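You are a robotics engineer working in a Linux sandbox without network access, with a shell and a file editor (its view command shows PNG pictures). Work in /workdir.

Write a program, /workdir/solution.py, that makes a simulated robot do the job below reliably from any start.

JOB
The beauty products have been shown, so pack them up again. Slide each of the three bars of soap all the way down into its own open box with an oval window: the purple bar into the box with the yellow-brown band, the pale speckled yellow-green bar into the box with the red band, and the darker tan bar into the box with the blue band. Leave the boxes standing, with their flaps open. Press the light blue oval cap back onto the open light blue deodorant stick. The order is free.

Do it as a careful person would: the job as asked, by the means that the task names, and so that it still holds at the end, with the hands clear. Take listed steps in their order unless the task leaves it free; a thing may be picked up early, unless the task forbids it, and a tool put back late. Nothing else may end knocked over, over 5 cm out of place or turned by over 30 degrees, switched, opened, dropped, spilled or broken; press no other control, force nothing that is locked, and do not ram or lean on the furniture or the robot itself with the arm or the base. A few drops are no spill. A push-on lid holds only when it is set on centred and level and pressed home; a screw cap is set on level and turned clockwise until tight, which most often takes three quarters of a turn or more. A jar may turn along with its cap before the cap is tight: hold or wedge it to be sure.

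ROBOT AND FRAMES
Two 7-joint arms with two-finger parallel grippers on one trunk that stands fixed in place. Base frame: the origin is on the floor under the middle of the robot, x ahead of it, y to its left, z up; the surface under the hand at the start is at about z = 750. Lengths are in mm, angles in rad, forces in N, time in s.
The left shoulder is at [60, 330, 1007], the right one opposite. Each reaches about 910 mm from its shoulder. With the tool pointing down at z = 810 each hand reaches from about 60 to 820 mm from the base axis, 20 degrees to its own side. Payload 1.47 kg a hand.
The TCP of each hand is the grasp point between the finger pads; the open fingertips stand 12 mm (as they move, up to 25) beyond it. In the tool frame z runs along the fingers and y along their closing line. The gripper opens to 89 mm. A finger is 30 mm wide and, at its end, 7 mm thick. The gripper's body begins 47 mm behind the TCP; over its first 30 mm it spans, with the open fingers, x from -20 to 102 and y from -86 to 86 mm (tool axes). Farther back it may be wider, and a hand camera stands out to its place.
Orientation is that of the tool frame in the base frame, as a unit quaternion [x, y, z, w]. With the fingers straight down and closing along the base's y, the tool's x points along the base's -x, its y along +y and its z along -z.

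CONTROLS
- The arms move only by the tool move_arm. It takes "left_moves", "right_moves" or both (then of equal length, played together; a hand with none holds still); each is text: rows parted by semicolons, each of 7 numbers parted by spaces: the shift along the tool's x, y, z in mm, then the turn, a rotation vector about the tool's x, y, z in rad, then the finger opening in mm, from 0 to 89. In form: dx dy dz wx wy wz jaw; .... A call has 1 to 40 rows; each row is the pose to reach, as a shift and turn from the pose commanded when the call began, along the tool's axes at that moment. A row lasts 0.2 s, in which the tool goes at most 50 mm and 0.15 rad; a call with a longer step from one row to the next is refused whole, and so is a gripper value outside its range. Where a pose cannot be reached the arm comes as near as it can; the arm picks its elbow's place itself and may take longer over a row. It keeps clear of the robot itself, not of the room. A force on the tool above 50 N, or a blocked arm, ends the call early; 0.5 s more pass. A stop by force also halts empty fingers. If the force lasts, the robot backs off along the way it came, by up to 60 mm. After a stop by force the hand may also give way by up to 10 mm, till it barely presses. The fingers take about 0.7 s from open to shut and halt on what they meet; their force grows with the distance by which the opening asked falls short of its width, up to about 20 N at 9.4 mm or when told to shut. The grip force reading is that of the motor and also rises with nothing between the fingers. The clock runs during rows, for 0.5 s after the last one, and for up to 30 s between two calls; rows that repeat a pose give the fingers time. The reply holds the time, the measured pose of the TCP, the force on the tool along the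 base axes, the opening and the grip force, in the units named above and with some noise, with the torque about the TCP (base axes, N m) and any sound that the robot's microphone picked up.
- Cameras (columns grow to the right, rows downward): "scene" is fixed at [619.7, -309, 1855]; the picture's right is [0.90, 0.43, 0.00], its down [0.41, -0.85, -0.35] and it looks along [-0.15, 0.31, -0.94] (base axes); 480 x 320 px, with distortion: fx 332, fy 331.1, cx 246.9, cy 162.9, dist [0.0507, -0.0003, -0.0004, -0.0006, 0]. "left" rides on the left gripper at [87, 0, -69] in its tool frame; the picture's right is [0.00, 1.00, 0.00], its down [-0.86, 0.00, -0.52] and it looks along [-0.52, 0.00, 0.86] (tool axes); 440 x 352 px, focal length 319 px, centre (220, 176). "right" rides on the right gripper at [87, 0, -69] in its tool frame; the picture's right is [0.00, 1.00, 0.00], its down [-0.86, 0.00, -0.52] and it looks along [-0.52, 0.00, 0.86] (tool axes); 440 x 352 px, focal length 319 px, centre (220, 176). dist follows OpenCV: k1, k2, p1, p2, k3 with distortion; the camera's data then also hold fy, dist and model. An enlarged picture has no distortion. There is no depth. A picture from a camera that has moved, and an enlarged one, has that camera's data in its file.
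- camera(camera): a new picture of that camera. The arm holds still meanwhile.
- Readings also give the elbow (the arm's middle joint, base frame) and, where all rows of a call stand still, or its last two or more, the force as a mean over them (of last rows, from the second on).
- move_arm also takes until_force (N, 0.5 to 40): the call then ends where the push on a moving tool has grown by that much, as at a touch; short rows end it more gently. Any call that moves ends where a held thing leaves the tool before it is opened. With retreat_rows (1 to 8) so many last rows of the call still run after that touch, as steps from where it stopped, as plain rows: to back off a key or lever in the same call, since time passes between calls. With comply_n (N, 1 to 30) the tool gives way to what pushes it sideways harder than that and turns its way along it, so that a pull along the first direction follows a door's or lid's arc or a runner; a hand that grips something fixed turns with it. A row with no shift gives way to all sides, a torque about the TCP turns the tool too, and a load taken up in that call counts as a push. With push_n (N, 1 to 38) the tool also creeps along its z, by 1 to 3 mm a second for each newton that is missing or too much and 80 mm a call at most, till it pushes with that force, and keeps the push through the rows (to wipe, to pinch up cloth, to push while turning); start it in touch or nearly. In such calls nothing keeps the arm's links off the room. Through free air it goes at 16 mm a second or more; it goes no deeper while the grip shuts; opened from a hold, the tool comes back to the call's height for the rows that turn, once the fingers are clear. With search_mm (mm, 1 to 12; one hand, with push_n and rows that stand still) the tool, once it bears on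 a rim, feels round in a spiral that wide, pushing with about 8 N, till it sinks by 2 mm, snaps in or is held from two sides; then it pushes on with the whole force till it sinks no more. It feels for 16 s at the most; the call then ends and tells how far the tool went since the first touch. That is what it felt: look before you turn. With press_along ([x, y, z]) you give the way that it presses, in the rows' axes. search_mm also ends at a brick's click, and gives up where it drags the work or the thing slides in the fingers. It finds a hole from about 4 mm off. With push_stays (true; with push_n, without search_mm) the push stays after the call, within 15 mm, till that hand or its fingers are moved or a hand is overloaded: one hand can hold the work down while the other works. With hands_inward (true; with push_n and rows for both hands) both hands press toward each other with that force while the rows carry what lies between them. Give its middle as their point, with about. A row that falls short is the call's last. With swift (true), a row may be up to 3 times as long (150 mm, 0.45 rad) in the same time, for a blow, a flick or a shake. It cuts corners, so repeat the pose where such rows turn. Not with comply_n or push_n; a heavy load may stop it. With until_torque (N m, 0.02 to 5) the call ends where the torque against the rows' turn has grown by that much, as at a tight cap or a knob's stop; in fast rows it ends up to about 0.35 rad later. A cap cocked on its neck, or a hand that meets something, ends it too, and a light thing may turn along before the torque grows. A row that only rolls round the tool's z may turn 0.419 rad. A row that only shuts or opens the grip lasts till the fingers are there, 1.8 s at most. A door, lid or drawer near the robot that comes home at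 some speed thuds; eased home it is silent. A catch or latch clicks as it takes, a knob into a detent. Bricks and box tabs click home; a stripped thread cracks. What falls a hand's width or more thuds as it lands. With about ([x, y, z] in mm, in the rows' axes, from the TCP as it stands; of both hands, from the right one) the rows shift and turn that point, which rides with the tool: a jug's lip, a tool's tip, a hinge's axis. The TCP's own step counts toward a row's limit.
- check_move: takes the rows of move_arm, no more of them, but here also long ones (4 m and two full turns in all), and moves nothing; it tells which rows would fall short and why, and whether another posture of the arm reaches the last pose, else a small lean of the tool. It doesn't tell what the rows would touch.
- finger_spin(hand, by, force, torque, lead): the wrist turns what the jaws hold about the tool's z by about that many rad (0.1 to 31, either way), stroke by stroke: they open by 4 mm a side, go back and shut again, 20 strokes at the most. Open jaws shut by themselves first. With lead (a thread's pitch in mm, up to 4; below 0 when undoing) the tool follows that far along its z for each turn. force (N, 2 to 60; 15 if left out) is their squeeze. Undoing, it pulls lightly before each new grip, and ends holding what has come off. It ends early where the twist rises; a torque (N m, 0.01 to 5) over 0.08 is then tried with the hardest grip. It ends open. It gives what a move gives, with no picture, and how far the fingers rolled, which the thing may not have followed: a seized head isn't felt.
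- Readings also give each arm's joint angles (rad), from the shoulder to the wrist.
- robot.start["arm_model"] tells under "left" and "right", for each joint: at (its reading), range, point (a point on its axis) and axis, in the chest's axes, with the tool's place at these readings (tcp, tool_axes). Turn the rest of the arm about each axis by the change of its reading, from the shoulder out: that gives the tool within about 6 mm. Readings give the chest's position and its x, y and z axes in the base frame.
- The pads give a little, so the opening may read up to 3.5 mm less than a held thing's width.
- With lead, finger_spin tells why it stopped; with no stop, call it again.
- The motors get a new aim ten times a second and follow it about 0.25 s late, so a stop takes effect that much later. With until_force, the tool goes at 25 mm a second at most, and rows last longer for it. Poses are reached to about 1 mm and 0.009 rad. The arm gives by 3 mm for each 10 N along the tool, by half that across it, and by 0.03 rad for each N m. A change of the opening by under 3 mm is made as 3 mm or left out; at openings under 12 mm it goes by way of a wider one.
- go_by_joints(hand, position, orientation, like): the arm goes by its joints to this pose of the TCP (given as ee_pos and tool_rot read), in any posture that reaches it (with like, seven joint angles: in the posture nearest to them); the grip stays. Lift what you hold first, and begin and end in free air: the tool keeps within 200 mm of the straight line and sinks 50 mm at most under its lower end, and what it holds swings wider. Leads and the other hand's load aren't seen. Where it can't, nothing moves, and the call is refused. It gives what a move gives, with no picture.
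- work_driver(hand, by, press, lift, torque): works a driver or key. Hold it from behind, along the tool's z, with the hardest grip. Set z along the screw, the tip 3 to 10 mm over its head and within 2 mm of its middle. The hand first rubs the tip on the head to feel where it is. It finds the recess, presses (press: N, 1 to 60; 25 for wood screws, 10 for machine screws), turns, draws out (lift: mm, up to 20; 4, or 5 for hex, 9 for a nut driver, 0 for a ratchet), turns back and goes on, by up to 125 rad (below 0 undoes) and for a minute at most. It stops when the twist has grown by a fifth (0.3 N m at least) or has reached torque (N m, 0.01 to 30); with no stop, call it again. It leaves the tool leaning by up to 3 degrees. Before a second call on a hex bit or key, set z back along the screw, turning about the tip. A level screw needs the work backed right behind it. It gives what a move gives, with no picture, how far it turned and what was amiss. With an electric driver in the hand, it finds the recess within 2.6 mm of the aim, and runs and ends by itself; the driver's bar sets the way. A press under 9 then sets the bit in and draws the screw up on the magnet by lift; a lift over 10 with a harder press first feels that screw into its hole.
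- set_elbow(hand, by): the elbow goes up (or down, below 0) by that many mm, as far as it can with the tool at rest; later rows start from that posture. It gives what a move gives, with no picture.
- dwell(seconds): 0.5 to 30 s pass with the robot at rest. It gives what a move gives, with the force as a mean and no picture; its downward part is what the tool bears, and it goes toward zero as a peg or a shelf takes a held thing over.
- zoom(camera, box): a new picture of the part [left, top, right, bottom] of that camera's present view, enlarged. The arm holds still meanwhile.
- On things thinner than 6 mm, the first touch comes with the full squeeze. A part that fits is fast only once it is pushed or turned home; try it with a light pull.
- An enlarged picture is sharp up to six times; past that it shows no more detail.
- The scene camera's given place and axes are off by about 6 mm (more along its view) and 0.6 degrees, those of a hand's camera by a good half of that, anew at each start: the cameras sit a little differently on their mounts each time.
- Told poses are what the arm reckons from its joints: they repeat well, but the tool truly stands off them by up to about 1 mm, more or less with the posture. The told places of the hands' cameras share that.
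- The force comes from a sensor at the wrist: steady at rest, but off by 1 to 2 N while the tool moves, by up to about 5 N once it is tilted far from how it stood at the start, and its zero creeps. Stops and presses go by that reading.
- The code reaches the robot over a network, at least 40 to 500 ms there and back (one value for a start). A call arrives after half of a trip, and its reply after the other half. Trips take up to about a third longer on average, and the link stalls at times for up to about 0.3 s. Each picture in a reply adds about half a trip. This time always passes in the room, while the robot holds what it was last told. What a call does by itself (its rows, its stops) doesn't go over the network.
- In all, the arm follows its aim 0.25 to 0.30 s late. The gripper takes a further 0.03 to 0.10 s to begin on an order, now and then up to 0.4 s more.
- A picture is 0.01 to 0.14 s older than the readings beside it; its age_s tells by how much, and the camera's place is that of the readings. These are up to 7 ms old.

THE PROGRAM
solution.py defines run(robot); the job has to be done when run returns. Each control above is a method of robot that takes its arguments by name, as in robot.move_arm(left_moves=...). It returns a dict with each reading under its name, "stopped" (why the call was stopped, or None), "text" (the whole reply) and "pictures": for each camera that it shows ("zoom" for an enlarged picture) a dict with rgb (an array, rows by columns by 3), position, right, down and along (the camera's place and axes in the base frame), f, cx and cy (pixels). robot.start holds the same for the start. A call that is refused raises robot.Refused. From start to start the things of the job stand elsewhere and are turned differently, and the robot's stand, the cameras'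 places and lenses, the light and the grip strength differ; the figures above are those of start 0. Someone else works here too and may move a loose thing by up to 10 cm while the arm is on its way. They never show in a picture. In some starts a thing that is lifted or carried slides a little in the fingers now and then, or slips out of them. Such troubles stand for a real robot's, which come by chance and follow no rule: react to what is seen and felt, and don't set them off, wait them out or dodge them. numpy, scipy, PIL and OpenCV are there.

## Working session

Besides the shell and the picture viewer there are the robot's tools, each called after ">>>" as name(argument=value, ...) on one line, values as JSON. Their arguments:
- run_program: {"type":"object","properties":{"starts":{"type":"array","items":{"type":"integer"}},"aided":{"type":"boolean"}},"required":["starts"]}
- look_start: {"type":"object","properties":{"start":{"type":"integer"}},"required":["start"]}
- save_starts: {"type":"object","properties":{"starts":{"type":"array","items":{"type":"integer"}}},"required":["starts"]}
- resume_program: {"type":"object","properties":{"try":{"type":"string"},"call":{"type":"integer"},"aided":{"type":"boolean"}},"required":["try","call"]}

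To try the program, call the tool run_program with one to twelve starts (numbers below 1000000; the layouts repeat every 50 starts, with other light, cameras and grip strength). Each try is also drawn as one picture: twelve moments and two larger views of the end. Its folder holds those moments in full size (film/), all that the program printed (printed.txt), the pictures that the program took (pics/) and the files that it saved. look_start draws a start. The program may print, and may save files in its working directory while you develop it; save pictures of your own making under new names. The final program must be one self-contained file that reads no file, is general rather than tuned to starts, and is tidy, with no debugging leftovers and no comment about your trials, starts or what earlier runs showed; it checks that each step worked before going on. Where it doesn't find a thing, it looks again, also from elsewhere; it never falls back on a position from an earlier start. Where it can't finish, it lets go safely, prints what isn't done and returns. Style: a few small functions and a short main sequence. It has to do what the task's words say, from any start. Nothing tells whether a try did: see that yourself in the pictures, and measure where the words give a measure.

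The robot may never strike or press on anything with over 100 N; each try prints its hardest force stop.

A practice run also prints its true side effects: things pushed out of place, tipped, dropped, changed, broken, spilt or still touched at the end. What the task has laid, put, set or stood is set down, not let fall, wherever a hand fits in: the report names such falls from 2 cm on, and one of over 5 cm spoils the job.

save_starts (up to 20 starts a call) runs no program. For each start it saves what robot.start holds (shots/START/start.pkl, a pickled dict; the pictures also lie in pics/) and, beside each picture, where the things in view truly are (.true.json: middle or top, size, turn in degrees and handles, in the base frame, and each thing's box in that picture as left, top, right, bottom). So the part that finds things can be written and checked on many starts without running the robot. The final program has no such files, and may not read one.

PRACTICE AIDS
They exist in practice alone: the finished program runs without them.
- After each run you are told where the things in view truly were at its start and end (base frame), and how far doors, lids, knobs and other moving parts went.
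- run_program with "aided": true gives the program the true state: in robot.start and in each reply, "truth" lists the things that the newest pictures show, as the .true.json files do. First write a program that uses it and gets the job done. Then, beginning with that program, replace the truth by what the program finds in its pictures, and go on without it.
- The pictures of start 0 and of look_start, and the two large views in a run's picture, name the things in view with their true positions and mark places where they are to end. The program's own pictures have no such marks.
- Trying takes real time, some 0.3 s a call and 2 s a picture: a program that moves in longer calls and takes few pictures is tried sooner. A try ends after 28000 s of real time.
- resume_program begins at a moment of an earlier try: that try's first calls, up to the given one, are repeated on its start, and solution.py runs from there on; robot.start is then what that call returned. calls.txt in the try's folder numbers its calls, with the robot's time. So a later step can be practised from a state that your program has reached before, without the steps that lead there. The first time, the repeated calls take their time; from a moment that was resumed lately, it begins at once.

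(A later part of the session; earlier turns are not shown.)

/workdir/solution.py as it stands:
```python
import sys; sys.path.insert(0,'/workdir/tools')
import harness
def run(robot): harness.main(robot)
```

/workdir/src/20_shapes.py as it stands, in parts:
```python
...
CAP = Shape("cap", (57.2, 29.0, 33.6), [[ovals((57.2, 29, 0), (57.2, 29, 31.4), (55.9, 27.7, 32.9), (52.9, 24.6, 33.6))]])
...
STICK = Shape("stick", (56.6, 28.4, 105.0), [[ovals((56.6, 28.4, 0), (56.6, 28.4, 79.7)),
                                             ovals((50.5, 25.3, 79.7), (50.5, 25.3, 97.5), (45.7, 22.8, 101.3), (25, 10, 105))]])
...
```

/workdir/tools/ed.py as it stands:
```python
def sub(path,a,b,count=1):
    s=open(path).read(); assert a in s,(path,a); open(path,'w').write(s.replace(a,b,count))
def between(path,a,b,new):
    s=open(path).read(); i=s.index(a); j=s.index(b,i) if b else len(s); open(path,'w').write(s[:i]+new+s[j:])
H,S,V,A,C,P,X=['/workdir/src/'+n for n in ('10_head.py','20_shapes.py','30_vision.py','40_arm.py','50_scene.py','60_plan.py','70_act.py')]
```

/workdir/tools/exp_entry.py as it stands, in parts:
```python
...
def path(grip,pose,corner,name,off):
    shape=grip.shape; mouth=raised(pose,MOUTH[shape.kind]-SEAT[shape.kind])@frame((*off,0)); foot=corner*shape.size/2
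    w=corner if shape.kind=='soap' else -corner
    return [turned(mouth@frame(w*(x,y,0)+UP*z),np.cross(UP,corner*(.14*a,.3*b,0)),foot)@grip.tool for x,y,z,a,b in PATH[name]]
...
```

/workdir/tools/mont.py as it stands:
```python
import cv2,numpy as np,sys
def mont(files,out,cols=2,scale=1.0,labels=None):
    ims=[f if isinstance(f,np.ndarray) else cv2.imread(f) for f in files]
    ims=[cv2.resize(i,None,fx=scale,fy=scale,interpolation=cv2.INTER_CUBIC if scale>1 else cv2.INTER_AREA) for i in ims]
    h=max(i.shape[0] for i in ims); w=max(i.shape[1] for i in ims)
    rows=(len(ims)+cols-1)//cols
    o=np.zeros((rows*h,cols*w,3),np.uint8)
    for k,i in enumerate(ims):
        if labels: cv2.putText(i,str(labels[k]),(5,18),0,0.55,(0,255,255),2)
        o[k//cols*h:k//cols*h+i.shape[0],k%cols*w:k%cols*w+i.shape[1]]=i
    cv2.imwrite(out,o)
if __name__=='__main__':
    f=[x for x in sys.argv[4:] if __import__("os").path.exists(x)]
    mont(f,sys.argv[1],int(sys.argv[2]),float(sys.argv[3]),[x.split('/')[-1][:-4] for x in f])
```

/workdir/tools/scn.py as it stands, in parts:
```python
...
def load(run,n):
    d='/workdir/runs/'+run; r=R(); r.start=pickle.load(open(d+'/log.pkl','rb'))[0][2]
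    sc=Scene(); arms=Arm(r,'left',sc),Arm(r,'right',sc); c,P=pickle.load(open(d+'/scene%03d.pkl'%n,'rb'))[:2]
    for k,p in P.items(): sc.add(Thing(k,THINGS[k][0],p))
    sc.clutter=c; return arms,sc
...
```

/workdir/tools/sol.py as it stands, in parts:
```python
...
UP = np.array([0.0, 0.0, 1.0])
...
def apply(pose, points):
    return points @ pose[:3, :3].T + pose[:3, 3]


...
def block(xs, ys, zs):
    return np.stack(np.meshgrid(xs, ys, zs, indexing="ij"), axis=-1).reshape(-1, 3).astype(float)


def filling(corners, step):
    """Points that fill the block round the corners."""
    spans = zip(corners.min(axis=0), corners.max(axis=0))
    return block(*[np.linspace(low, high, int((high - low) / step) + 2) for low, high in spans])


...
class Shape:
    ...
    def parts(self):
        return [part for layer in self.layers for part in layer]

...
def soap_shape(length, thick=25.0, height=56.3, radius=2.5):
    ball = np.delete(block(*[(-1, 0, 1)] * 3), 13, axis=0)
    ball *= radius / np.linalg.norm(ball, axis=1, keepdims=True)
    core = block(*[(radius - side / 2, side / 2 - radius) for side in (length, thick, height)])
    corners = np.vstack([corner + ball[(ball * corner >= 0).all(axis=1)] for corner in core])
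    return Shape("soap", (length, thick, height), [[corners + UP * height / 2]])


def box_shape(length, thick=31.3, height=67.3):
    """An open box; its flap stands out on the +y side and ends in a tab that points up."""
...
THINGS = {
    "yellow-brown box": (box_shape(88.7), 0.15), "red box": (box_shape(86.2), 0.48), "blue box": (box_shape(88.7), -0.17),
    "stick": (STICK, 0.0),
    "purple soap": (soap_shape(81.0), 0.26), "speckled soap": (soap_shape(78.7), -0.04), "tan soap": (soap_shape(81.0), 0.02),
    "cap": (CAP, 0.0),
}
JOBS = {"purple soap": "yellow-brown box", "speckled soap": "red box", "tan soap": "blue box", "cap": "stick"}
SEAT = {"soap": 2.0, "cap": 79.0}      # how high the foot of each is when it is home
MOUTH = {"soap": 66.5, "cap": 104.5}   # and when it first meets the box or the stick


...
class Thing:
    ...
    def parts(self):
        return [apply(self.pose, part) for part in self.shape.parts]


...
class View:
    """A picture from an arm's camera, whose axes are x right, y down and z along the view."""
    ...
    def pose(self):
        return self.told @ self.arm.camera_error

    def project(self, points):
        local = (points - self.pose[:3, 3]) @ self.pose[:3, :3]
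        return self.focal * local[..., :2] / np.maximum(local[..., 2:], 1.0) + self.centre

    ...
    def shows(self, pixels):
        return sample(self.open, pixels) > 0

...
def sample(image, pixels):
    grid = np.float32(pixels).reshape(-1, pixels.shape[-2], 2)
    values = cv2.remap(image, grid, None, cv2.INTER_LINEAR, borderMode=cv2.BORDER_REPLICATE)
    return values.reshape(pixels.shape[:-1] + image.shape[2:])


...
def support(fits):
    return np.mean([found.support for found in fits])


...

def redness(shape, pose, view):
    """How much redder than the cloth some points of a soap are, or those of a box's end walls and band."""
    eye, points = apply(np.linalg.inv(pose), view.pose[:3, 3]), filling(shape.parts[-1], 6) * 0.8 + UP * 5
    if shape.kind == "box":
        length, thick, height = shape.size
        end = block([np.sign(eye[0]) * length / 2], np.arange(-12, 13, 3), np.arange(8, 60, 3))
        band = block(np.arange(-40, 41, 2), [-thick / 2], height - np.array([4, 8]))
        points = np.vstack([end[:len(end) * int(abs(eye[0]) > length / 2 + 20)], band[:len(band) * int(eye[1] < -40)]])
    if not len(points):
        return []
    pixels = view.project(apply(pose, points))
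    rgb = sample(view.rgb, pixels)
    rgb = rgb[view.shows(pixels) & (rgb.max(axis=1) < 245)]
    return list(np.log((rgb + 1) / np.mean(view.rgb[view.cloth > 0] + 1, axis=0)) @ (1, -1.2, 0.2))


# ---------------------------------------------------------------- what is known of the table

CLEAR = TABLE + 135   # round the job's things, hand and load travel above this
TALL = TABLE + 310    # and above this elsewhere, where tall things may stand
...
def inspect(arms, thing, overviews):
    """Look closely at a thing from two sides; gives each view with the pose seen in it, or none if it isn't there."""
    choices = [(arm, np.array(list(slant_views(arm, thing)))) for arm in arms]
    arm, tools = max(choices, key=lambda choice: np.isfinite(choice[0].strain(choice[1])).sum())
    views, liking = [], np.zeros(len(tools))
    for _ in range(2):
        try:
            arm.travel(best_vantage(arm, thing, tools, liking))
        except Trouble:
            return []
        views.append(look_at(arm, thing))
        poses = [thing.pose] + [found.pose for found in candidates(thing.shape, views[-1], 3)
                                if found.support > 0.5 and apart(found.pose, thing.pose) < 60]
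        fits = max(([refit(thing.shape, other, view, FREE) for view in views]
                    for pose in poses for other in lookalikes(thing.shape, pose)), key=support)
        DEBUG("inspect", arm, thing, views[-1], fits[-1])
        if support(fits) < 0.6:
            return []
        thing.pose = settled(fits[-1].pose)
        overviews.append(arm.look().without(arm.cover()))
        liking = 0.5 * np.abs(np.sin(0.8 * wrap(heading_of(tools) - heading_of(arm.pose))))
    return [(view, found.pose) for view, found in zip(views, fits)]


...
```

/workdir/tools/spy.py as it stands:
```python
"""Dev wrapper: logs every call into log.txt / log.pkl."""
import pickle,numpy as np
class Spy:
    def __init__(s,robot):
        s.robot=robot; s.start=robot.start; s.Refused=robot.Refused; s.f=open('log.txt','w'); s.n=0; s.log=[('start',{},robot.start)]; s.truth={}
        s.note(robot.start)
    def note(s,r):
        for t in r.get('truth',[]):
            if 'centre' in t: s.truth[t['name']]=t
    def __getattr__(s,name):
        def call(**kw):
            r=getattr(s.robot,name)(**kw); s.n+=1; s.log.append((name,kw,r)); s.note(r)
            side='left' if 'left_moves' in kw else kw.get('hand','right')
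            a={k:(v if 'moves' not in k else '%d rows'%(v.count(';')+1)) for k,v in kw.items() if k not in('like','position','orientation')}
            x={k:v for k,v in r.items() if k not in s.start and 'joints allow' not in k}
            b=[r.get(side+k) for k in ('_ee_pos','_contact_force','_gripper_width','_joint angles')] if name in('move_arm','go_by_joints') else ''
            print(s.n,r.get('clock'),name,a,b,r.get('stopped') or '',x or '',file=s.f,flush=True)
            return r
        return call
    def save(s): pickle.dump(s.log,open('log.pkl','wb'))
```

```bash
cd /workdir; cat src/60_plan.py src/70_act.py; cat /tmp/look.py; cat tools/soapset.py; cat tools/build.sh tools/final.py
```

```text
# ---------------------------------------------------------------- choosing hand and grip

@dataclass(eq=False)
class Grip:
    shape: Shape
    tool: np.ndarray   # in the thing's frame
    width: float
    cost: float = 0.0

    @property
    def opening(self):
        return min(self.width + 22, OPEN)


Step = namedtuple("Step", "cost arm grip pose way")   # taking or leaving a thing at a pose; way gives the tool's path
Plan = namedtuple("Plan", "cost item take leave target")   # without a target the item is left on the table
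LEANS = np.radians([0, 15, 30, 45, 55, 62])
RELAY = 2.0   # the cost of setting a thing down on the way, to take it anew


def tip_at(point, heading, lean, jaw):
    """The tool pose that has the lowest corner of the fingers at that point."""
    return tool_pose(point, heading, lean) @ frame((15 * np.clip(lean / 0.2, -1, 1), 0, -fingertip(jaw)))


@cache
def grips(shape):
    """Ways to take a thing by its top. A toppled one is taken so that the fingers stay clear of its foot to be."""
    found, length, height = [], shape.size[0], shape.size[2]
    for quarter, lean in product(range(4), np.radians([-45, -32, 0, 45, 55]) if shape.righted else LEANS):
        heading, ends = quarter * np.pi / 2, quarter % 2
        width = shape.size[1 - ends]
        if shape.righted:
            spots = [(-12 * np.sign(lean), min(24, height - 5), 0)]
        else:
            spots = [(0, min(24, height - 11), 0)] + [(0, 14, 0.8)] * int(lean > 0.7) + [(15 - length / 2, 18, 1)] * (1 - ends)
        for shift, depth, cost in spots:
            tool = tip_at(UP * (height - depth) + level(heading) * shift, heading, lean, width)
            found.append(Grip(shape, tool, width, cost + 0.7 * lean ** 2 + 0.6 * ends))
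    return found


def way_in(grip, pose, back):
    """The tool poses that lead down to a grip on the table; under an overhang they come in from so far back."""
    tool = pose @ grip.tool
    outside = frame(level(heading_of(tool)) * back + UP * 3) @ tool
    return [raised(outside, 40), outside, tool]


def way_home(grip, pose, corner, depth):
    """The tool poses that bring an item home: it dips a corner or an end, moves that to the wall, and levels out."""
    shape = grip.shape
    mouth = raised(pose, MOUTH[shape.kind] - SEAT[shape.kind])
    to_wall, dip = (corner, (0.14, 0.3, 0)) if shape.kind == "soap" else (-corner, 0.22)
    poses = [turned(mouth @ frame(to_wall * shift + UP * rise), np.cross(UP, corner * dip) * tipped, corner * shape.size / 2) @ grip.tool
             for shift, rise, tipped in [(-4.5, 7, 1), (-4.5, -5, 1), (2.3, -5.3, 1), (2.5, -6.3, 0), (0, -12, 0)]]
    if shape.kind == "cap":
        return poses + [raised(pose, 4) @ grip.tool]
    lowest = apply(poses[-1], np.vstack(fingers(grip.width)))[:, 2].min()
    return poses + [raised(poses[-1], max(mouth[2, 3] + 4 - lowest, 12 - depth))]


def effort(arm, points, way, obstacles):
    """The cost of taking these points of the tool down along these poses: strain, and nearness to anything."""
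    if arm.strain(np.array(way)).max() == np.inf:
        return np.inf
    cost = arm.strain(np.array([arm.above(way[0], points), *way])).max()
    swept = np.vstack([apply(pose, points) for pose in [*way[:2], *way[2:][-2:], raised(way[0], 30), raised(way[0], 60)]])
    roof = arm.scene.roof(swept)
    gaps = obstacles.query(swept[swept[:, 2] < CLEAR + 5], distance_upper_bound=15)[0]
    cost += (15 - gaps.min(initial=15)) ** 2 / 25 + 0.02 * (gaps < 5).sum() + ((roof - swept[:, 2]) * (roof > CLEAR)).max() / 40
    return cost if swept[:, 2].min() > TABLE - 1 else np.inf


def cheapest(steps):
    return min(steps, key=lambda step: step.cost)


def rate(arm, grip, pose, way, obstacles):
    points = np.vstack([hand(grip.opening), apply(np.linalg.inv(grip.tool), grip.shape.points)])
    cost = effort(arm, points, way(grip, pose), obstacles) + grip.cost / 2 + arm.scene.mishaps[arm, grip] / 2
    return Step(cost, arm, grip, pose, way)


def choose(arm, grip, obstacles, poses, ways, spare_ways):
    """The cheapest step for these poses and ways; where it is awkward, the spare ways are tried too."""
    step = cheapest(rate(arm, grip, pose, way, obstacles) for pose, way in product(poses, ways))
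    if not 1 < step.cost < np.inf:
        return step
    spare = cheapest(rate(arm, grip, pose, way, obstacles) for pose, way in product(poses, spare_ways))
    return cheapest([step, spare._replace(cost=spare.cost + 0.35)])


def on_table(arm, grip, pose, obstacles):
    """The best way to take or leave a thing that stands at that pose."""
    straight, *sideways = (partial(way_in, back=back) for back in (0, -35, 35))
    return choose(arm, grip, obstacles, [pose], [straight], sideways)


def at_target(arm, grip, target, obstacles):
    """The best way round, corner to dip and depth to go to, for bringing an item home."""
    seats = [target.pose @ frame(UP * SEAT[grip.shape.kind], UP * turn) for turn in (0, np.pi)]
    corners = block((-1, 1), (-1, 1) if grip.shape.kind == "soap" else [0], [0])
    deep, shallow = ([partial(way_home, corner=corner, depth=depth) for corner in corners] for depth in (40, 20))
    return choose(arm, grip, obstacles, seats, deep, shallow)


def free_spots(scene, obstacles, count=8):
    """Poses at open places on the cloth among the things, for setting one down."""
    spots = GRID[::12, ::12].reshape(-1, 3)
    spots = spots[scene.amid(spots)]
    room = np.minimum(obstacles.query(spots + UP * 10)[0], obstacles.query(spots + UP * 60)[0])
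    merit = np.minimum(room, 90) - 0.1 * np.hypot(spots[:, 0] - 450, spots[:, 1]) - 100 * (room < 55)
    return [frame(spots[i], UP * yaw) for i, yaw in product(np.argsort(-merit)[:count], np.arange(8) * np.pi / 4)]


def stood_up(arm, grip, spots, obstacles):
    """The best way to leave a toppled thing a quarter turn nearer to standing."""
    afters = [Grip(grip.shape.righted, np.linalg.inv(inside) @ grip.tool, grip.width) for inside in grip.shape.insides]
    after = min(afters, key=lambda after: after.tool[2, 2])
    return cheapest(on_table(arm, after, spot, obstacles) for spot in spots[:1 if after.tool[2, 2] > -0.4 else None])


def plan_job(arms, scene, item, target):
    """The next carry for an item: home, or onto its foot, or first to a place where it can be taken anew."""
    around, beside, lying = scene.obstacles(item), scene.obstacles(item, target), item.shape.righted
    holds, spots = list(product(arms, grips(item.shape))), free_spots(scene, around)
    takes = [on_table(arm, grip, item.pose, around) for arm, grip in holds]
    gives = [stood_up(arm, grip, spots, around) if lying else at_target(arm, grip, target, beside) for arm, grip in holds]
    plans = [Plan(take.cost + give.cost, item, take, give, None if lying else target) for take, give in zip(takes, gives)]
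    take, (give, (arm, grip)) = cheapest(takes), min(zip(gives, holds), key=lambda pair: pair[0].cost)
    if take.cost + RELAY + give.cost < cheapest(plans).cost:
        for spot in spots:
            leave = cheapest(on_table(take.arm, take.grip, spot @ frame(turn=UP * turn), around)
                             for turn in ((0,) if lying else (0, np.pi)))
            again = on_table(arm, grip, spot, around)
            plans.append(Plan(take.cost + leave.cost + RELAY / 2 + again.cost + give.cost, item, take, leave, None))
    return cheapest(plans)


def plan_push(arms, scene, shape, target):
    """The arm and the tool pose for touching, with shut fingers, the top of an item that is home."""
    obstacles, steps = scene.obstacles(target), []
    for arm, quarter, skew, lean in product(arms, range(4), (0, -0.35, 0.35), LEANS):
        heading, narrow = quarter * np.pi / 2, quarter % 2 and shape.kind == "soap"
        shift = 20 * (lean - 0.78) if narrow else -15 * (lean > 0.7 and shape.kind == "soap")
        if lean > 0.7 or not (narrow or skew):
            tool = target.pose @ tip_at(UP * (SEAT[shape.kind] + shape.size[2]) + level(heading) * shift, heading + skew, lean, 0)
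            cost = effort(arm, hand(0), [raised(tool, 20), tool], obstacles) + lean ** 2 + narrow + 2 * abs(skew) + apart(arm.pose, tool) / 500
            steps.append(Step(cost + scene.mishaps[arm, target.name], arm, None, np.linalg.inv(target.pose) @ tool, None))
    return cheapest(steps)


# ---------------------------------------------------------------- handling

TOUCH, PRESS = 4.0, 18.0   # N
CARRIES, PUSHES, SEARCHES, ROUNDS = 12, 5, 3, 45   # at most: for each item, and in all


def pick(item, step):
    arm, grip = step.arm, step.grip
    if not arm.sightings and (looks := inspect([arm], item, [])):
        arm.sightings.append(likeness(item, looks).sightings)
        arm.calibrate()
    arm.set_jaw(grip.opening)
    view = locate(arm, item, item.pose @ grip.tool)
    if item.shape in (CAP, UPTURNED) and hollow(item.pose, view) == (item.shape is CAP):
        item.shape = UPTURNED if item.shape is CAP else CAP
        raise Trouble("the cap stands the other way up")
    if differ(step.pose, item.pose, 12, 0.15):
        raise Trouble(f"the {item.name} has been moved")
    high, outside, tool = step.way(grip, item.pose)
    arm.travel(high)
    if not still_there(arm, item):
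        raise Trouble(f"the {item.name} has been moved")
    if not arm.creep(outside, tool, stride=4, until_force=TOUCH + 1):
        arm.move(raised(arm.aim, 3), *([outside] if arm.pose[2, 3] < outside[2, 3] + 3 else []), high, stride=10)
        raise Trouble(f"the fingers met something on their way to the {item.name}")
    arm.set_jaw(0)
    if abs(arm.read("gripper_width") + 1 - grip.width) > 4:
        arm.set_jaw(grip.opening)
        arm.move(outside, high, stride=10)
        raise Trouble(f"the fingers missed the {item.name}")
    error = offset(tool, arm.pose) * (1, 0, 1, 0, 1, 0)
    arm.load = Thing(item.name, item.shape, np.linalg.inv(grip.tool @ frame(error[:3], error[3:])))
    arm.jaw = grip.width
    del arm.scene.things[item.name]
    learn_load(arm)
    arm.move(outside, high, stride=12)


def present_grip(arm):
    return Grip(arm.load.shape, np.linalg.inv(arm.load.pose), arm.jaw)


def set_down(step):
    """Lower the load at the step's pose until the table bears it."""
    arm, shape = step.arm, step.grip.shape
    arm.travel(step.way(present_grip(arm), step.pose)[0])
    check_load(arm)
    high, outside, tool = step.way(present_grip(arm), step.pose)
    if not arm.creep(high, raised(outside, 3), raised(tool, 6), stride=4, until_force=TOUCH + 1):
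        arm.move(high, stride=10)
        arm.scene.clutter = np.vstack([arm.scene.clutter, apply(step.pose, shape.points)])
        raise Trouble(f"there is no room for the {arm.load.name}")
    arm.move(raised(arm.aim, -16), stride=1, until_force=TOUCH)
    arm.scene.add(Thing(arm.load.name, shape, step.pose))
    arm.set_jaw(step.grip.opening)
    arm.move(raised(outside, 3), high, stride=10)


def put_away(arm):
    """Set the load, if there is one, down at the best free place."""
    if arm.load:
        obstacles = arm.scene.obstacles()
        spots = free_spots(arm.scene, obstacles)
        set_down(cheapest(on_table(arm, present_grip(arm), spot, obstacles) for spot in spots))


def bring_home(step, target):
    """Lower the load into the box or over the stick, as far as the fingers may go, and let go of it."""
    arm, item, scene, limit = step.arm, step.arm.load, step.arm.scene, 2 * step.cost + 6
    for nudge in (0, 0, 1.8, -1.8):
        locate(arm, target, step.way(present_grip(arm), step.pose)[-1])
        step = at_target(arm, present_grip(arm), target, scene.obstacles(target))
        if step.cost > limit:
            break
        arm.travel(step.way(present_grip(arm), step.pose)[0])
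        check_load(arm)
        if not still_there(arm, target):
            continue
        way = step.way(present_grip(arm), step.pose @ frame((0, nudge, 0)))
        scene.placed.add(item.name)
        arm.creep(*way, stride=1.4, until_force=TOUCH)
        DEBUG("inside", arm.pose[2, 3] - way[-1][2, 3], arm.reply)
        if (arm.pose @ item.pose)[2, 3] < TABLE + MOUTH[item.shape.kind] - 14:
            if item.shape.kind == "cap":
                arm.move(raised(arm.aim, -18), stride=1, until_force=PRESS)
                DEBUG("press", arm.reply)
                target.shape = CAPPED
            arm.set_jaw(min(arm.jaw + 8, OPEN))
            arm.move(raised(arm.aim, 30), stride=10)
            return
        print(f"the {item.name} caught on the {target.name}")
        arm.move(raised(arm.aim, 20), stride=5)
        scene.placed.remove(item.name)
        if apply(present_grip(arm).tool, np.vstack(fingers(arm.jaw)))[:, 2].min() > item.shape.size[2] - 14:
            break
    raise Trouble(f"the {item.name} would not go to the {target.name} in this grip")


def feel_top(step, target, force):
    """Push down with shut fingers at the step's pose; tells how far above it they were stopped."""
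    arm = step.arm
    locate(arm, target, target.pose @ step.pose)
    tool = target.pose @ step.pose
    arm.travel(arm.above(tool))
    arm.set_jaw(0)
    arm.creep(raised(tool, 15), stride=4, until_force=TOUCH)
    arm.creep(raised(tool, -12), stride=1.2, until_force=force)
    rise = arm.pose[2, 3] - tool[2, 3]
    DEBUG("press", rise, arm.reply)
    arm.move(arm.above(arm.aim), stride=15)
    arm.set_jaw(OPEN)
    return rise


def push_home(arms, scene, name):
    """Push on a placed item, and feel whether its top is where it has to be."""
    target = scene.things[JOBS[name]]
    step = plan_push(arms, scene, THINGS[name][0], target)
    scene.mishaps.update([target.name, (step.arm, target.name)])
    rise = feel_top(step, target, PRESS if name == "cap" else TOUCH) if step.cost < 9 else 0.0
    if rise > 3:
        raise Trouble(f"the {name} stands {rise:.0f} mm too high")
    scene.placed.remove(name)
    if rise < -6:
        raise Trouble(f"the {name} is not at the {target.name}")
    scene.todo.remove(name)


def carry_out(plan):
    arm = plan.take.arm
    arm.scene.mishaps.update([(arm, plan.take.grip), plan.item.name])
    pick(plan.item, plan.take)
    if plan.target:
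        bring_home(plan.leave, plan.target)
    else:
        inside = plan.take.grip.tool @ np.linalg.inv(plan.leave.grip.tool)
        arm.load = Thing(plan.item.name, plan.leave.grip.shape, arm.load.pose @ inside)
        arm.bias = np.linalg.inv(inside) @ arm.bias @ inside
        set_down(plan.leave)
    arm.scene.mishaps.subtract([(arm, plan.take.grip)])


def advance(arms, scene):
    """Take the next step of the job; tells whether there was one to take."""
    for arm in arms:
        put_away(arm)
    pending = [name for name in JOBS if name in scene.todo and JOBS[name] in scene.things]
    for name in pending:
        if name in scene.placed and scene.mishaps[JOBS[name]] < PUSHES:
            push_home(arms, scene, name)
            return True
    ready = [name for name in pending if name in scene.things and scene.mishaps[name] < CARRIES]
    if scene.missing() <= scene.unfound:
        plans = [plan_job(arms, scene, scene.things[name], scene.things[JOBS[name]]) for name in ready]
        if plans and cheapest(plans).cost < np.inf:
            DEBUG("plan", cheapest(plans), scene)
            carry_out(cheapest(plans))
            return True
        scene.mishaps["search"] += 1
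        if not scene.missing() or scene.mishaps["search"] > SEARCHES:
            return False
    survey(arms, scene)
    return True


def withdraw(arms):
    for arm in arms:
        put_away(arm)
        arm.park()


def persist(robot, step, limit):
    """Repeat a step as long as it has more to do or runs into trouble."""
    for _ in range(limit):
        try:
            if not step():
                return
        except (Trouble, robot.Refused) as trouble:
            print(trouble)


def run(robot):
    scene = Scene()
    arms = left, right = Arm(robot, "left", scene), Arm(robot, "right", scene)
    left.other, right.other = right, left
    persist(robot, partial(advance, arms, scene), ROUNDS)
    persist(robot, partial(withdraw, arms), 4)
    for name in sorted(scene.todo):
        print(f"not done: the {name} is not home at the {JOBS[name]}")
import sys,pickle; sys.path.insert(0,'/workdir/tools')
from sol import *
from mont import mont
class A: camera_error=np.eye(4)
D=pickle.load(open('/tmp/soapset.pkl','rb'))
for e in D:
    v=View(A,e['cam'],e['rgb'],e['f'],e['c']); t=redness(THINGS[e['name']][0],e['pose'],v); e['t']=np.median(t) if len(t) else 9; e['n']=len(t)
pick=sorted([e for e in D if e['name']=='tan soap'],key=lambda e:e['t'])[:6]+sorted([e for e in D if e['name']=='purple soap'],key=lambda e:e['t'])[:2]+sorted([e for e in D if e['name']=='speckled soap'],key=lambda e:-e['t'])[:4]
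mont([np.ascontiguousarray(e['rgb'][...,::-1]) for e in pick],'/workdir/view/a.png',4,.7,['%s %s %.2f n%d'%(e['run'][-4:],e['name'][:3],e['t'],e['n']) for e in pick])
"""collect inspection pictures of soaps with true identity -> /tmp/soapset.pkl"""
import sys,glob,re,pickle; sys.path.insert(0,'/workdir/tools')
from sol import *
class A: camera_error=np.eye(4)
num=lambda s:np.array([float(x) for x in s.split()])
N={'lavender':'purple soap','mint':'speckled soap','oatmeal':'tan soap'}
out=[]
for d in sorted(glob.glob('/workdir/runs/0[23]*')):
    if d.split('/')[-1][:3] not in('021','028','030','035','039'): continue
    L=pickle.load(open(d+'/log.pkl','rb'))
    for l in open(d+'/dbg.txt'):
        w=l.split()
        m=re.search(r'vs (\w+) soap \[([^\]]*)\] dyaw \S+ tilt (\d+)',l)
        if w[3]=='inspect' and m and np.abs(num(m[2])).max()<15 and float(w[w.index('seen')-1])>.9:
            r=L[int(w[0])][2]; p=r['pictures']['zoom']; t=[t for t in r['truth'] if t['name']==m[1]+' soap']
            if not t or t[0]['tilt'] not in(0,180) : continue
            t=t[0]; cam=frame(p['position'],Rotation.from_matrix(np.column_stack([p[k] for k in('right','down','along')])).as_rotvec())
            v=View(A,cam,p['rgb'],p['f'],(p['cx'],p['cy'])); shape=THINGS[N[m[1]]][0]
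            f=refit(shape,standing(*t['centre'][:2],np.radians(t['yaw'])),v,FREE)
            if f.support>.9: out.append(dict(run=d.split('/')[-1],call=int(w[0]),name=N[m[1]],cam=cam,rgb=p['rgb'],f=p['f'],c=(p['cx'],p['cy']),pose=f.pose,side=w[4]))
pickle.dump(out,open('/tmp/soapset.pkl','wb')); print(len(out))
cd /workdir; cat src/[0-9]*.py > tools/sol.py
"""Concatenate src/*.py without the development hooks into solution.py (or the given path)."""
import glob,re,sys,ast
s=''.join(open(p).read() for p in sorted(glob.glob('/workdir/src/[0-9]*.py')))
s=s.replace('def DEBUG(*args):\n    pass\n\n\n','')
s=re.sub(r'(?m)^ *DEBUG\(.*\)\n','',s).replace('.Refused as e:','.Refused:')
assert 'DEBUG' not in s
ast.parse(s)
open(sys.argv[1] if len(sys.argv)>1 else '/workdir/solution.py','w').write(s.rstrip()+'\n')
L=s.split('\n'); print(len(L),'lines; longest',max(map(len,L)),'; over 130:',sum(len(l)>130 for l in L))
```

```bash
cd /workdir; cat > /tmp/ev.py <<'EOF'
import sys,pickle; sys.path.insert(0,'/workdir/tools')
from sol import *
class A: camera_error=np.eye(4)
D=pickle.load(open('/tmp/soapset.pkl','rb'))
for e in D:
    v=View(A,e['cam'],e['rgb'],e['f'],e['c']); shape=THINGS[e['name']][0]
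    pts=filling(shape.parts[-1],6)*0.8+UP*5
    px=v.project(apply(e['pose'],pts)); rgb=sample(v.rgb,px)[v.shows(px)]
    e['s']=rgb; e['cl']=np.mean(v.rgb[v.cloth>0]+1,axis=0); e['peak']=np.percentile(v.rgb.max(axis=2),99.5)
def tint(rgb,cl,w=(1,-1.2,.2)): return np.log((rgb+1)/cl)@w
variants={
 '245':lambda e:e['s'][e['s'].max(1)<245],
 '225':lambda e:e['s'][e['s'].max(1)<225],
 '210':lambda e:e['s'][e['s'].max(1)<210],
 '195':lambda e:e['s'][e['s'].max(1)<195],
 'dark half':lambda e:e['s'][e['s'].max(1)<=np.median(e['s'].max(1))],
 'dark third':lambda e:e['s'][e['s'].max(1)<=np.percentile(e['s'].max(1),33)],
 '.88peak':lambda e:e['s'][e['s'].max(1)<.88*e['peak']],
}
for k,f in variants.items():
    print(k)
    for n in('purple soap','speckled soap','tan soap'):
        t=[np.median(tint(f(e),e['cl'])) for e in D if e['name']==n and len(f(e))>5]
        print('   %-14s n=%d'%(n,len(t)),np.percentile(t,[0,2,10,50,90,98,100]).round(3))
pickle.dump([{k:v for k,v in e.items() if k!='rgb'} for e in D],open('/tmp/soapsamp.pkl','wb'))
EOF
sh tools/build.sh; python /tmp/ev.py
```

```text
245
   purple soap    n=121 [0.026 0.07  0.19  0.276 0.31  0.321 0.331]
   speckled soap  n=146 [-0.099 -0.082 -0.062 -0.045 -0.034 -0.023 -0.018]
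   tan soap       n=136 [-0.069 -0.054 -0.021  0.015  0.03   0.037  0.05 ]
225
   purple soap    n=121 [0.126 0.182 0.224 0.288 0.323 0.332 0.34 ]
   speckled soap  n=135 [-0.071 -0.068 -0.061 -0.046 -0.035 -0.021 -0.01 ]
   tan soap       n=134 [-0.046 -0.005  0.01   0.02   0.032  0.037  0.057]
210
   purple soap    n=121 [0.17  0.218 0.244 0.292 0.323 0.333 0.341]
   speckled soap  n=133 [-0.071 -0.069 -0.062 -0.045 -0.034 -0.02  -0.009]
   tan soap       n=133 [-0.042  0.003  0.011  0.022  0.036  0.044  0.057]
195
   purple soap    n=121 [0.21  0.219 0.25  0.3   0.326 0.334 0.343]
   speckled soap  n=127 [-0.071 -0.07  -0.062 -0.046 -0.035 -0.02  -0.008]
   tan soap       n=131 [-0.004  0.006  0.01   0.022  0.036  0.048  0.058]
dark half
   purple soap    n=124 [-0.059 -0.027  0.218  0.295  0.331  0.337  0.346]
   speckled soap  n=148 [-0.091 -0.072 -0.062 -0.044 -0.033 -0.024  0.011]
   tan soap       n=137 [-0.107 -0.077 -0.054  0.014  0.031  0.041  0.059]
dark third
   purple soap    n=124 [-0.059  0.011  0.238  0.297  0.335  0.343  0.354]
   speckled soap  n=148 [-0.091 -0.073 -0.062 -0.046 -0.035 -0.023 -0.012]
   tan soap       n=137 [-0.103 -0.071 -0.024  0.016  0.032  0.042  0.058]
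.88peak
   purple soap    n=121 [0.186 0.222 0.247 0.296 0.324 0.333 0.342]
   speckled soap  n=134 [-0.071 -0.068 -0.061 -0.045 -0.036 -0.021 -0.01 ]
   tan soap       n=134 [-0.011  0.007  0.011  0.021  0.034  0.044  0.057]
```

```bash
cd /workdir; cat > /tmp/ev2.py <<'EOF'
import pickle,numpy as np,collections
D=pickle.load(open('/tmp/soapsamp.pkl','rb'))
def tint(rgb,cl,w=(1,-1.2,.2)): return np.log((rgb+1)/cl)@w
# pairs: consecutive entries of same run, name, side within 12 calls
G=[]
for e in D:
    if G and G[-1][-1]['run']==e['run'] and G[-1][-1]['name']==e['name'] and len(G[-1])<2 and e['call']-G[-1][-1]['call']<15: G[-1].append(e)
    else: G.append([e])
print(collections.Counter(len(g) for g in G))
def pooled(g,f): return np.concatenate([tint(f(e),e['cl']) for e in g])
for cut in(245,215,205,195,185):
    f=lambda e:e['s'][e['s'].max(1)<cut]
    print(cut)
    for n in('purple soap','speckled soap','tan soap'):
        P=[pooled(g,f) for g in G if g[0]['name']==n and len(g)==2]
        t=[np.median(p) for p in P if len(p)]
        print('   %-14s pairs=%d empty=%d few=%d'%(n,len(P),len(P)-len(t),sum(0<len(p)<10 for p in P)),np.percentile(t,[0,2,10,50,90,98,100]).round(3))
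# tint vs. brightness
for n in('purple soap','speckled soap','tan soap'):
    print(n)
    L=np.concatenate([e['s'].max(1) for e in D if e['name']==n]);T=np.concatenate([tint(e['s'],e['cl']) for e in D if e['name']==n])
    for lo in range(60,256,15):
        m=(L>=lo)&(L<lo+15)
        if m.sum()>20: print('   ',lo,m.sum(),np.percentile(T[m],[5,25,50,75,95]).round(3))
EOF
python /tmp/ev2.py
```

```text
Counter({2: 202, 1: 5})
245
   purple soap    pairs=61 empty=0 few=0 [0.095 0.152 0.212 0.263 0.301 0.307 0.311]
   speckled soap  pairs=73 empty=0 few=0 [-0.074 -0.066 -0.059 -0.045 -0.036 -0.027 -0.02 ]
   tan soap       pairs=68 empty=0 few=0 [-0.048 -0.046 -0.011  0.014  0.027  0.035  0.038]
215
   purple soap    pairs=61 empty=0 few=0 [0.198 0.231 0.253 0.296 0.311 0.315 0.32 ]
   speckled soap  pairs=73 empty=0 few=0 [-0.069 -0.066 -0.06  -0.045 -0.034 -0.025 -0.018]
   tan soap       pairs=68 empty=0 few=0 [-0.004  0.011  0.013  0.021  0.034  0.039  0.052]
205
   purple soap    pairs=61 empty=0 few=0 [0.23  0.237 0.255 0.296 0.312 0.32  0.323]
   speckled soap  pairs=73 empty=0 few=0 [-0.07  -0.067 -0.06  -0.046 -0.034 -0.023 -0.018]
   tan soap       pairs=68 empty=0 few=0 [0.011 0.011 0.012 0.021 0.034 0.047 0.054]
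195
   purple soap    pairs=61 empty=0 few=0 [0.23  0.251 0.268 0.303 0.318 0.321 0.326]
   speckled soap  pairs=73 empty=0 few=0 [-0.07  -0.068 -0.061 -0.046 -0.034 -0.022 -0.018]
   tan soap       pairs=68 empty=0 few=0 [0.01  0.011 0.012 0.021 0.034 0.049 0.055]
185
   purple soap    pairs=61 empty=0 few=0 [0.245 0.25  0.268 0.304 0.32  0.328 0.33 ]
   speckled soap  pairs=73 empty=0 few=1 [-0.07  -0.069 -0.061 -0.046 -0.033 -0.021 -0.018]
   tan soap       pairs=68 empty=0 few=0 [0.01  0.011 0.012 0.022 0.035 0.05  0.057]
purple soap
    60 2033 [0.247 0.28  0.303 0.322 0.349]
    75 7038 [0.208 0.274 0.299 0.322 0.354]
    90 8749 [0.209 0.276 0.305 0.326 0.352]
    105 7747 [0.236 0.293 0.315 0.332 0.358]
    120 7333 [0.236 0.292 0.315 0.334 0.361]
    135 6583 [0.236 0.276 0.303 0.33  0.359]
    150 6431 [0.213 0.26  0.291 0.319 0.349]
    165 7454 [0.222 0.248 0.273 0.304 0.342]
    180 6934 [0.202 0.228 0.248 0.276 0.319]
    195 9206 [0.164 0.212 0.234 0.254 0.296]
    210 9251 [0.022 0.174 0.205 0.227 0.272]
    225 15349 [0.022 0.133 0.179 0.212 0.247]
    240 22826 [-0.056  0.029  0.106  0.167  0.222]
    255 5618 [-0.061 -0.058  0.035  0.104  0.176]
speckled soap
    60 68 [-0.107 -0.092 -0.085 -0.073 -0.047]
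    75 587 [-0.095 -0.078 -0.071 -0.063 -0.046]
    90 1703 [-0.084 -0.074 -0.066 -0.055 -0.042]
    105 2592 [-0.076 -0.065 -0.055 -0.046 -0.032]
    120 5143 [-0.069 -0.059 -0.049 -0.04  -0.025]
    135 7581 [-0.064 -0.056 -0.048 -0.039 -0.027]
    150 7321 [-0.06  -0.053 -0.046 -0.038 -0.023]
    165 5932 [-0.06  -0.051 -0.043 -0.035 -0.019]
    180 5665 [-0.061 -0.049 -0.041 -0.034 -0.021]
    195 6834 [-0.065 -0.049 -0.041 -0.034 -0.025]
    210 10498 [-0.07  -0.054 -0.046 -0.035 -0.024]
    225 21771 [-0.075 -0.057 -0.045 -0.036 -0.025]
    240 49047 [-0.083 -0.061 -0.047 -0.036 -0.021]
    255 21304 [-0.095 -0.063 -0.051 -0.04  -0.013]
tan soap
    60 321 [-0.021  0.006  0.019  0.033  0.066]
    75 2130 [-0.015  0.004  0.019  0.034  0.053]
    90 4728 [-0.006  0.012  0.026  0.037  0.057]
    105 4115 [0.005 0.022 0.03  0.04  0.063]
    120 4567 [0.005 0.022 0.031 0.039 0.051]
    135 6616 [0.002 0.015 0.024 0.034 0.047]
    150 8997 [0.    0.011 0.019 0.027 0.041]
    165 7647 [0.002 0.01  0.017 0.024 0.036]
    180 6810 [0.002 0.012 0.018 0.026 0.037]
    195 6690 [-0.044  0.011  0.018  0.026  0.039]
    210 10460 [-0.055 -0.011  0.009  0.02   0.031]
    225 17070 [-0.075 -0.058 -0.038 -0.001  0.019]
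    240 39431 [-0.096 -0.073 -0.057 -0.039 -0.002]
    255 16045 [-0.109 -0.079 -0.062 -0.044 -0.015]
```

```bash
cd /workdir; cat > /tmp/e1.py <<'EOF'
import sys; sys.path.insert(0,'/workdir/tools')
from ed import *
between(V,'def redness(','',
'''def redness(shape, pose, view):
    """How much redder than the cloth some points of a soap are, or those of a box's end walls and band.
    Glaring points are left out, since they have lost their colour."""
    eye, points, glare = apply(np.linalg.inv(pose), view.pose[:3, 3]), filling(shape.parts[-1], 6) * 0.8 + UP * 5, 195
    if shape.kind == "box":
        length, thick, height = shape.size
        end = block([np.sign(eye[0]) * length / 2], np.arange(-12, 13, 3), np.arange(8, 60, 3))
        band = block(np.arange(-40, 41, 2), [-thick / 2], height - np.array([4, 8]))
        points = np.vstack([end[:len(end) * int(abs(eye[0]) > length / 2 + 20)], band[:len(band) * int(eye[1] < -40)]])
        glare = 245
    if not len(points):
        return []
    pixels = view.project(apply(pose, points))
    rgb = sample(view.rgb, pixels)
    rgb = rgb[view.shows(pixels) & (rgb.max(axis=1) < glare)]
    return list(np.log((rgb + 1) / np.mean(view.rgb[view.cloth > 0] + 1, axis=0)) @ (1, -1.2, 0.2))


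''')
sub(S,'''    "yellow-brown box": (box_shape(88.7), 0.15), "red box": (box_shape(86.2), 0.48), "blue box": (box_shape(88.7), -0.17),
    "stick": (STICK, 0.0),
    "purple soap": (soap_shape(81.0), 0.26), "speckled soap": (soap_shape(78.7), -0.04), "tan soap": (soap_shape(81.0), 0.02),
    "cap": (CAP, 0.0),
''','''    "yellow-brown box": (box_shape(88.7), 0.15),
    "red box": (box_shape(86.2), 0.48),
    "blue box": (box_shape(88.7), -0.17),
    "stick": (STICK, 0.0),
    "purple soap": (soap_shape(81.0), 0.3),
    "speckled soap": (soap_shape(78.7), -0.045),
    "tan soap": (soap_shape(81.0), 0.025),
    "cap": (CAP, 0.0),
''')
sub(C,'if support(fits) < 0.6:','if support(fits) < 0.5:')
EOF
python /tmp/e1.py; python tools/final.py /tmp/fin.py; awk 'length>124{print FILENAME":"FNR": "length": "$0}' src/*.py | grep -v DEBUG
```

```text
1220 lines; longest 143 ; over 130: 6
src/20_shapes.py:70: 129:                                              ovals((50.5, 25.3, 79.7), (50.5, 25.3, 97.5), (45.7, 22.8, 101.3), (25, 10, 105))]])
src/30_vision.py:204: 125:     rim, inside = (sample(view.rgb, view.project(apply(pose, ovals((length - by, thick - by, height))))) for by in (2.4, 10))
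src/40_arm.py:33: 125:     blocks = [((-15, 15), (-jaw / 2 - 25, jaw / 2 + 25), (-47, -28)), ((-20, 20), (-jaw / 2 - 41, jaw / 2 + 41), (-77, -47)),
src/40_arm.py:34: 125:               ((-38, 38), (-55, 55), (-160, -65)), ((-62, -38), (-25, 25), (-122, -85)), ((38, 105), (-18, 18), (-105, -69)),
src/40_arm.py:73: 127:         cost = 0.05 * twist ** 2 * (1 + 3 * lean) + (np.maximum(wrist - 590, 0) / 70) ** 2 + np.maximum(280 - gaps[0], 0) / 150
src/40_arm.py:83: 128:         points = apply(tool, np.vstack([hand(self.jaw), *(self.load.parts if self.load else [])]) if points is None else points)
src/40_arm.py:141: 136:         vias = np.array([frame(shift) @ pose for pose in list(self.between(start, end, 4))[:3] for shift in block(shifts, shifts, [0])])
src/40_arm.py:146: 132:             risk += np.linalg.norm(legs[0] - middles, axis=1) * np.interp(below.query(legs)[0], (20, 55), (1.15, 0.15)).mean(axis=0)
src/50_scene.py:75: 131:             rated.append((np.mean((supports + [0.7, 0.0])[:2]), Thing(f"thing {len(rated)}", shape, upright(found.pose) @ inside)))
src/50_scene.py:133: 133:         names = [name for name in THINGS if THINGS[name][0].kind == kind and (name not in JOBS or name in scene.todo - scene.placed)]
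src/50_scene.py:188: 128:         slips = [frame(across * x - UP * z, closing * turn) for x, z, turn in block((-10, 0, 10), (0, 8), np.arange(-2, 3) / 4)]
src/60_plan.py:36: 127:             spots = [(0, min(24, height - 11), 0)] + [(0, 14, 0.8)] * int(lean > 0.7) + [(15 - length / 2, 18, 1)] * (1 - ends)
src/60_plan.py:55: 137:     poses = [turned(mouth @ frame(to_wall * shift + UP * rise), np.cross(UP, corner * dip) * tipped, corner * shape.size / 2) @ grip.tool
src/60_plan.py:71: 128:     cost += (15 - gaps.min(initial=15)) ** 2 / 25 + 0.02 * (gaps < 5).sum() + ((roof - swept[:, 2]) * (roof > CLEAR)).max() / 40
src/60_plan.py:148: 130:             tool = target.pose @ tip_at(UP * (SEAT[shape.kind] + shape.size[2]) + level(heading) * shift, heading + skew, lean, 0)
src/60_plan.py:149: 143:             cost = effort(arm, hand(0), [raised(tool, 20), tool], obstacles) + lean ** 2 + narrow + 2 * abs(skew) + apart(arm.pose, tool) / 500
```

```bash
cd /workdir; awk 'length>120 && length<=124{print FILENAME":"FNR": "length": "$0}' src/*.py | grep -v DEBUG; cat tools/harness.py | head -120
```

```text
src/20_shapes.py:67: 122: CAP = Shape("cap", (57.2, 29.0, 33.6), [[ovals((57.2, 29, 0), (57.2, 29, 31.4), (55.9, 27.7, 32.9), (52.9, 24.6, 33.6))]])
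src/30_vision.py:7: 122:         self.arm, self.told, self.rgb, self.focal, self.centre = arm, told, np.float32(rgb), focal, np.array(centre) - 0.5
src/35_table.py:13: 121:         self.todo, self.placed = set(JOBS), set()   # a placed item has been let go at its target, but not felt there yet
src/40_arm.py:115: 121:             count = int(max(np.linalg.norm(step[:3]) / stride, np.linalg.norm(step[3:]) / min(stride / 45, 0.12)) + 0.99)
src/40_arm.py:197: 124:             rows = [error / (4, 4, 4, 0.006, 0.006, 0.006), [apply(MOUNT @ fix, point)[1] / 0.15 for point in self.centred]]
src/50_scene.py:86: 124:     tints = np.array([tint for view, found in zip(views, fits) for tint in redness(thing.shape, found.pose, view)] or [0.0])
src/50_scene.py:98: 121:     shapes = {name: rests(THINGS[name][0]) if name in JOBS and scene.sweeps > 1 else [THINGS[name][0]] for name in names}
src/60_plan.py:68: 122:     swept = np.vstack([apply(pose, points) for pose in [*way[:2], *way[2:][-2:], raised(way[0], 30), raised(way[0], 60)]])
src/60_plan.py:129: 122:     gives = [stood_up(arm, grip, spots, around) if lying else at_target(arm, grip, target, beside) for arm, grip in holds]
src/60_plan.py:130: 122:     plans = [Plan(take.cost + give.cost, item, take, give, None if lying else target) for take, give in zip(takes, gives)]
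src/60_plan.py:150: 122:             steps.append(Step(cost + scene.mishaps[arm, target.name], arm, None, np.linalg.inv(target.pose) @ tool, None))
"""Dev harness: runs tools/sol.py with a spy and a DEBUG hook that writes dbg.txt and pictures."""
import sys,time,traceback,re; sys.path.insert(0,'/workdir/tools')
import pickle,numpy as np,cv2
import sol
from sol import *
from spy import Spy
from data import draw
from mont import mont
np.set_printoptions(precision=2,suppress=True,linewidth=160)
TN={'purple soap':'lavender soap','speckled soap':'mint soap','tan soap':'oatmeal soap','cap':'deodorant cap','yellow-brown box':'lavender soap box','red box':'mint soap box','blue box':'oatmeal soap box','stick':'deodorant stick'}
def xyz(p): return '(%.1f %.1f %.1f | %.1f tilt %.1f)'%(*p[:3,3],np.degrees(yaw_of(p)),np.degrees(np.arccos(min(1,p[2,2]))))
def describe(p):
    g=p.take.grip; t=g.tool
    return f"{p.item.name[:3]}:{p.take.arm.side[0]}{'_' if g.shape.righted else ''}{'E' if g.width>40 else 'T'}{np.degrees(np.arcsin(t[2,0])):.0f}{'b' if p.take.way.keywords['back'] else ''}{'' if p.target else '>%d,%d'%tuple(p.leave.pose[:2,3])}({p.take.cost:.1f}+{p.leave.cost:.1f})"
def main(robot,entry=None):
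    spy=Spy(robot); f=open('dbg.txt','w'); ims=[]; t0=time.process_time()
    def vs(shape,pose):
        c=apply(pose,UP*shape.size[2]/2); best=None
        for n,t in spy.truth.items():
            if n in TN.values():
                d=np.linalg.norm(c-t['centre'])
                if best is None or d<best[0]: best=(d,n,c-t['centre'],(np.degrees(yaw_of(pose))-t['yaw']+90)%180-90,t['tilt'])
        return '' if best is None else ' vs %s %s dyaw %.1f tilt %d'%(best[1],np.round(best[2],1),best[3],best[4])
    def pic(label,view,items):
        im=draw(view,items); ims.append(im); cv2.putText(im,'%d %s'%(spy.n,label),(5,18),0,0.55,(0,255,255),2); cv2.imwrite('d%03d_%s.jpg'%(spy.n,label.split()[0]),im)
    def D(what,*a):
        def p(*x): print(spy.n,'t%.0f cpu%.0f'%(next(r['clock'] for _,_,r in spy.log[::-1] if 'clock' in r),time.process_time()-t0),what,*x,file=f,flush=True)
        if what=='calibrate': p(*a)
        elif what=='found': p(a[0].name,vs(a[0].shape,a[0].pose))
        elif what=='held':
            arm,view,held,start=a; p('%.2f'%held.support,offset(start,held.pose)*(1,1,1,57,57,57),'belief',vs(arm.load.shape,arm.pose@arm.load.pose)); pic('held',view,[(arm.load.shape,held.pose)])
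        elif what in('locate','check','inspect'):
            arm,thing,view,found=a; p(arm.side[0],thing.name,'%.2f'%found.support,'seen %.2f'%outline(thing.shape,found.pose,view)[2],offset(thing.pose,found.pose)*(1,1,1,57,57,57),vs(thing.shape,found.pose)); pic(what,view,[(thing.shape,found.pose)])
        elif what=='slid': p(vs(a[0].load.shape,a[0].pose@a[0].load.pose))
        elif what=='located': p(vs(a[0].shape,a[0].pose))
        elif what=='error': p(a[0]*(1,1,1,57,57,57))
        elif what in('inside','press'):
            r=a[-1]; p(np.array(a[:-1]),str(r['stopped'])[:22],r.get('heard',''),r['left_contact_force'],r['right_contact_force'])
        elif what=='plan':
            p(describe(a[0])); pickle.dump((a[1].clutter,{n:t.pose for n,t in a[1].things.items()},{n:t.shape.size for n,t in a[1].things.items()}),open('scene%03d.pkl'%spy.n,'wb'))
        elif what=='pic': pic(a[0],a[1],a[2]); p(a[0])
        else: p(*a)
    import os; S=int(re.findall(r'start(\d+)',os.getcwd())[-1]); rng=np.random.default_rng(S); drops=Counter(); hop=Arm.hop
    def dropping(arm,goal):
        hop(arm,goal)
        if arm.load and drops[arm.load.name]<1+(arm.load.name=='cap') and rng.random()<0.5:
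            drops[arm.load.name]+=1; D('DROP',arm.load.name,arm.pose[:3,3])
            spy.move_arm(**{arm.side+'_moves':'0 0 0 0 0 0 %d'%min(89,arm.jaw+6)}); arm.follow(spy.move_arm(**{arm.side+'_moves':'0 0 0 0 0 0 0'}),arm.aim)
    if 1000<=S<2000 and spy.truth and robot.start['clock']<1: Arm.hop=dropping
    locate=sol.locate; seen=Counter()
    def displaced(arm,thing,tool):
        seen[thing.name]+=1
        if seen[thing.name]==1 and rng.random()<0.7:
            old=thing.pose; d=level(rng.uniform(0,7))*rng.uniform(25,100); thing.pose=frame(d)@old@frame(turn=UP*rng.uniform(-.5,.5)); tool=thing.pose@np.linalg.inv(old)@tool; D('MOVED',thing.name,d)
        return locate(arm,thing,tool)
    if 4000<=S<5000: sol.locate=displaced
    sol.DEBUG=D; sol.print=lambda *a:(print(spy.n,*a),D('SAY',*a))
    try: (entry or sol.run)(spy)
    except Exception: print(traceback.format_exc()[-900:])
    finally:
        if spy.truth:
            spy.camera(camera='scene'); out=[]
            for a,b in JOBS.items():
                a,b=spy.truth.get(TN[a]),spy.truth.get(TN[b])
                out.append('?' if not(a and b) else 'ok' if np.hypot(*np.subtract(a['centre'],b['centre'])[:2])<4 and a['centre'][2] in(779,780,781,846,847) and b['tilt']<3 else 'BAD%s'%a['centre'])
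            print(*out,end=' ')
        spy.save(); print('cpu %.0f'%(time.process_time()-t0))
```

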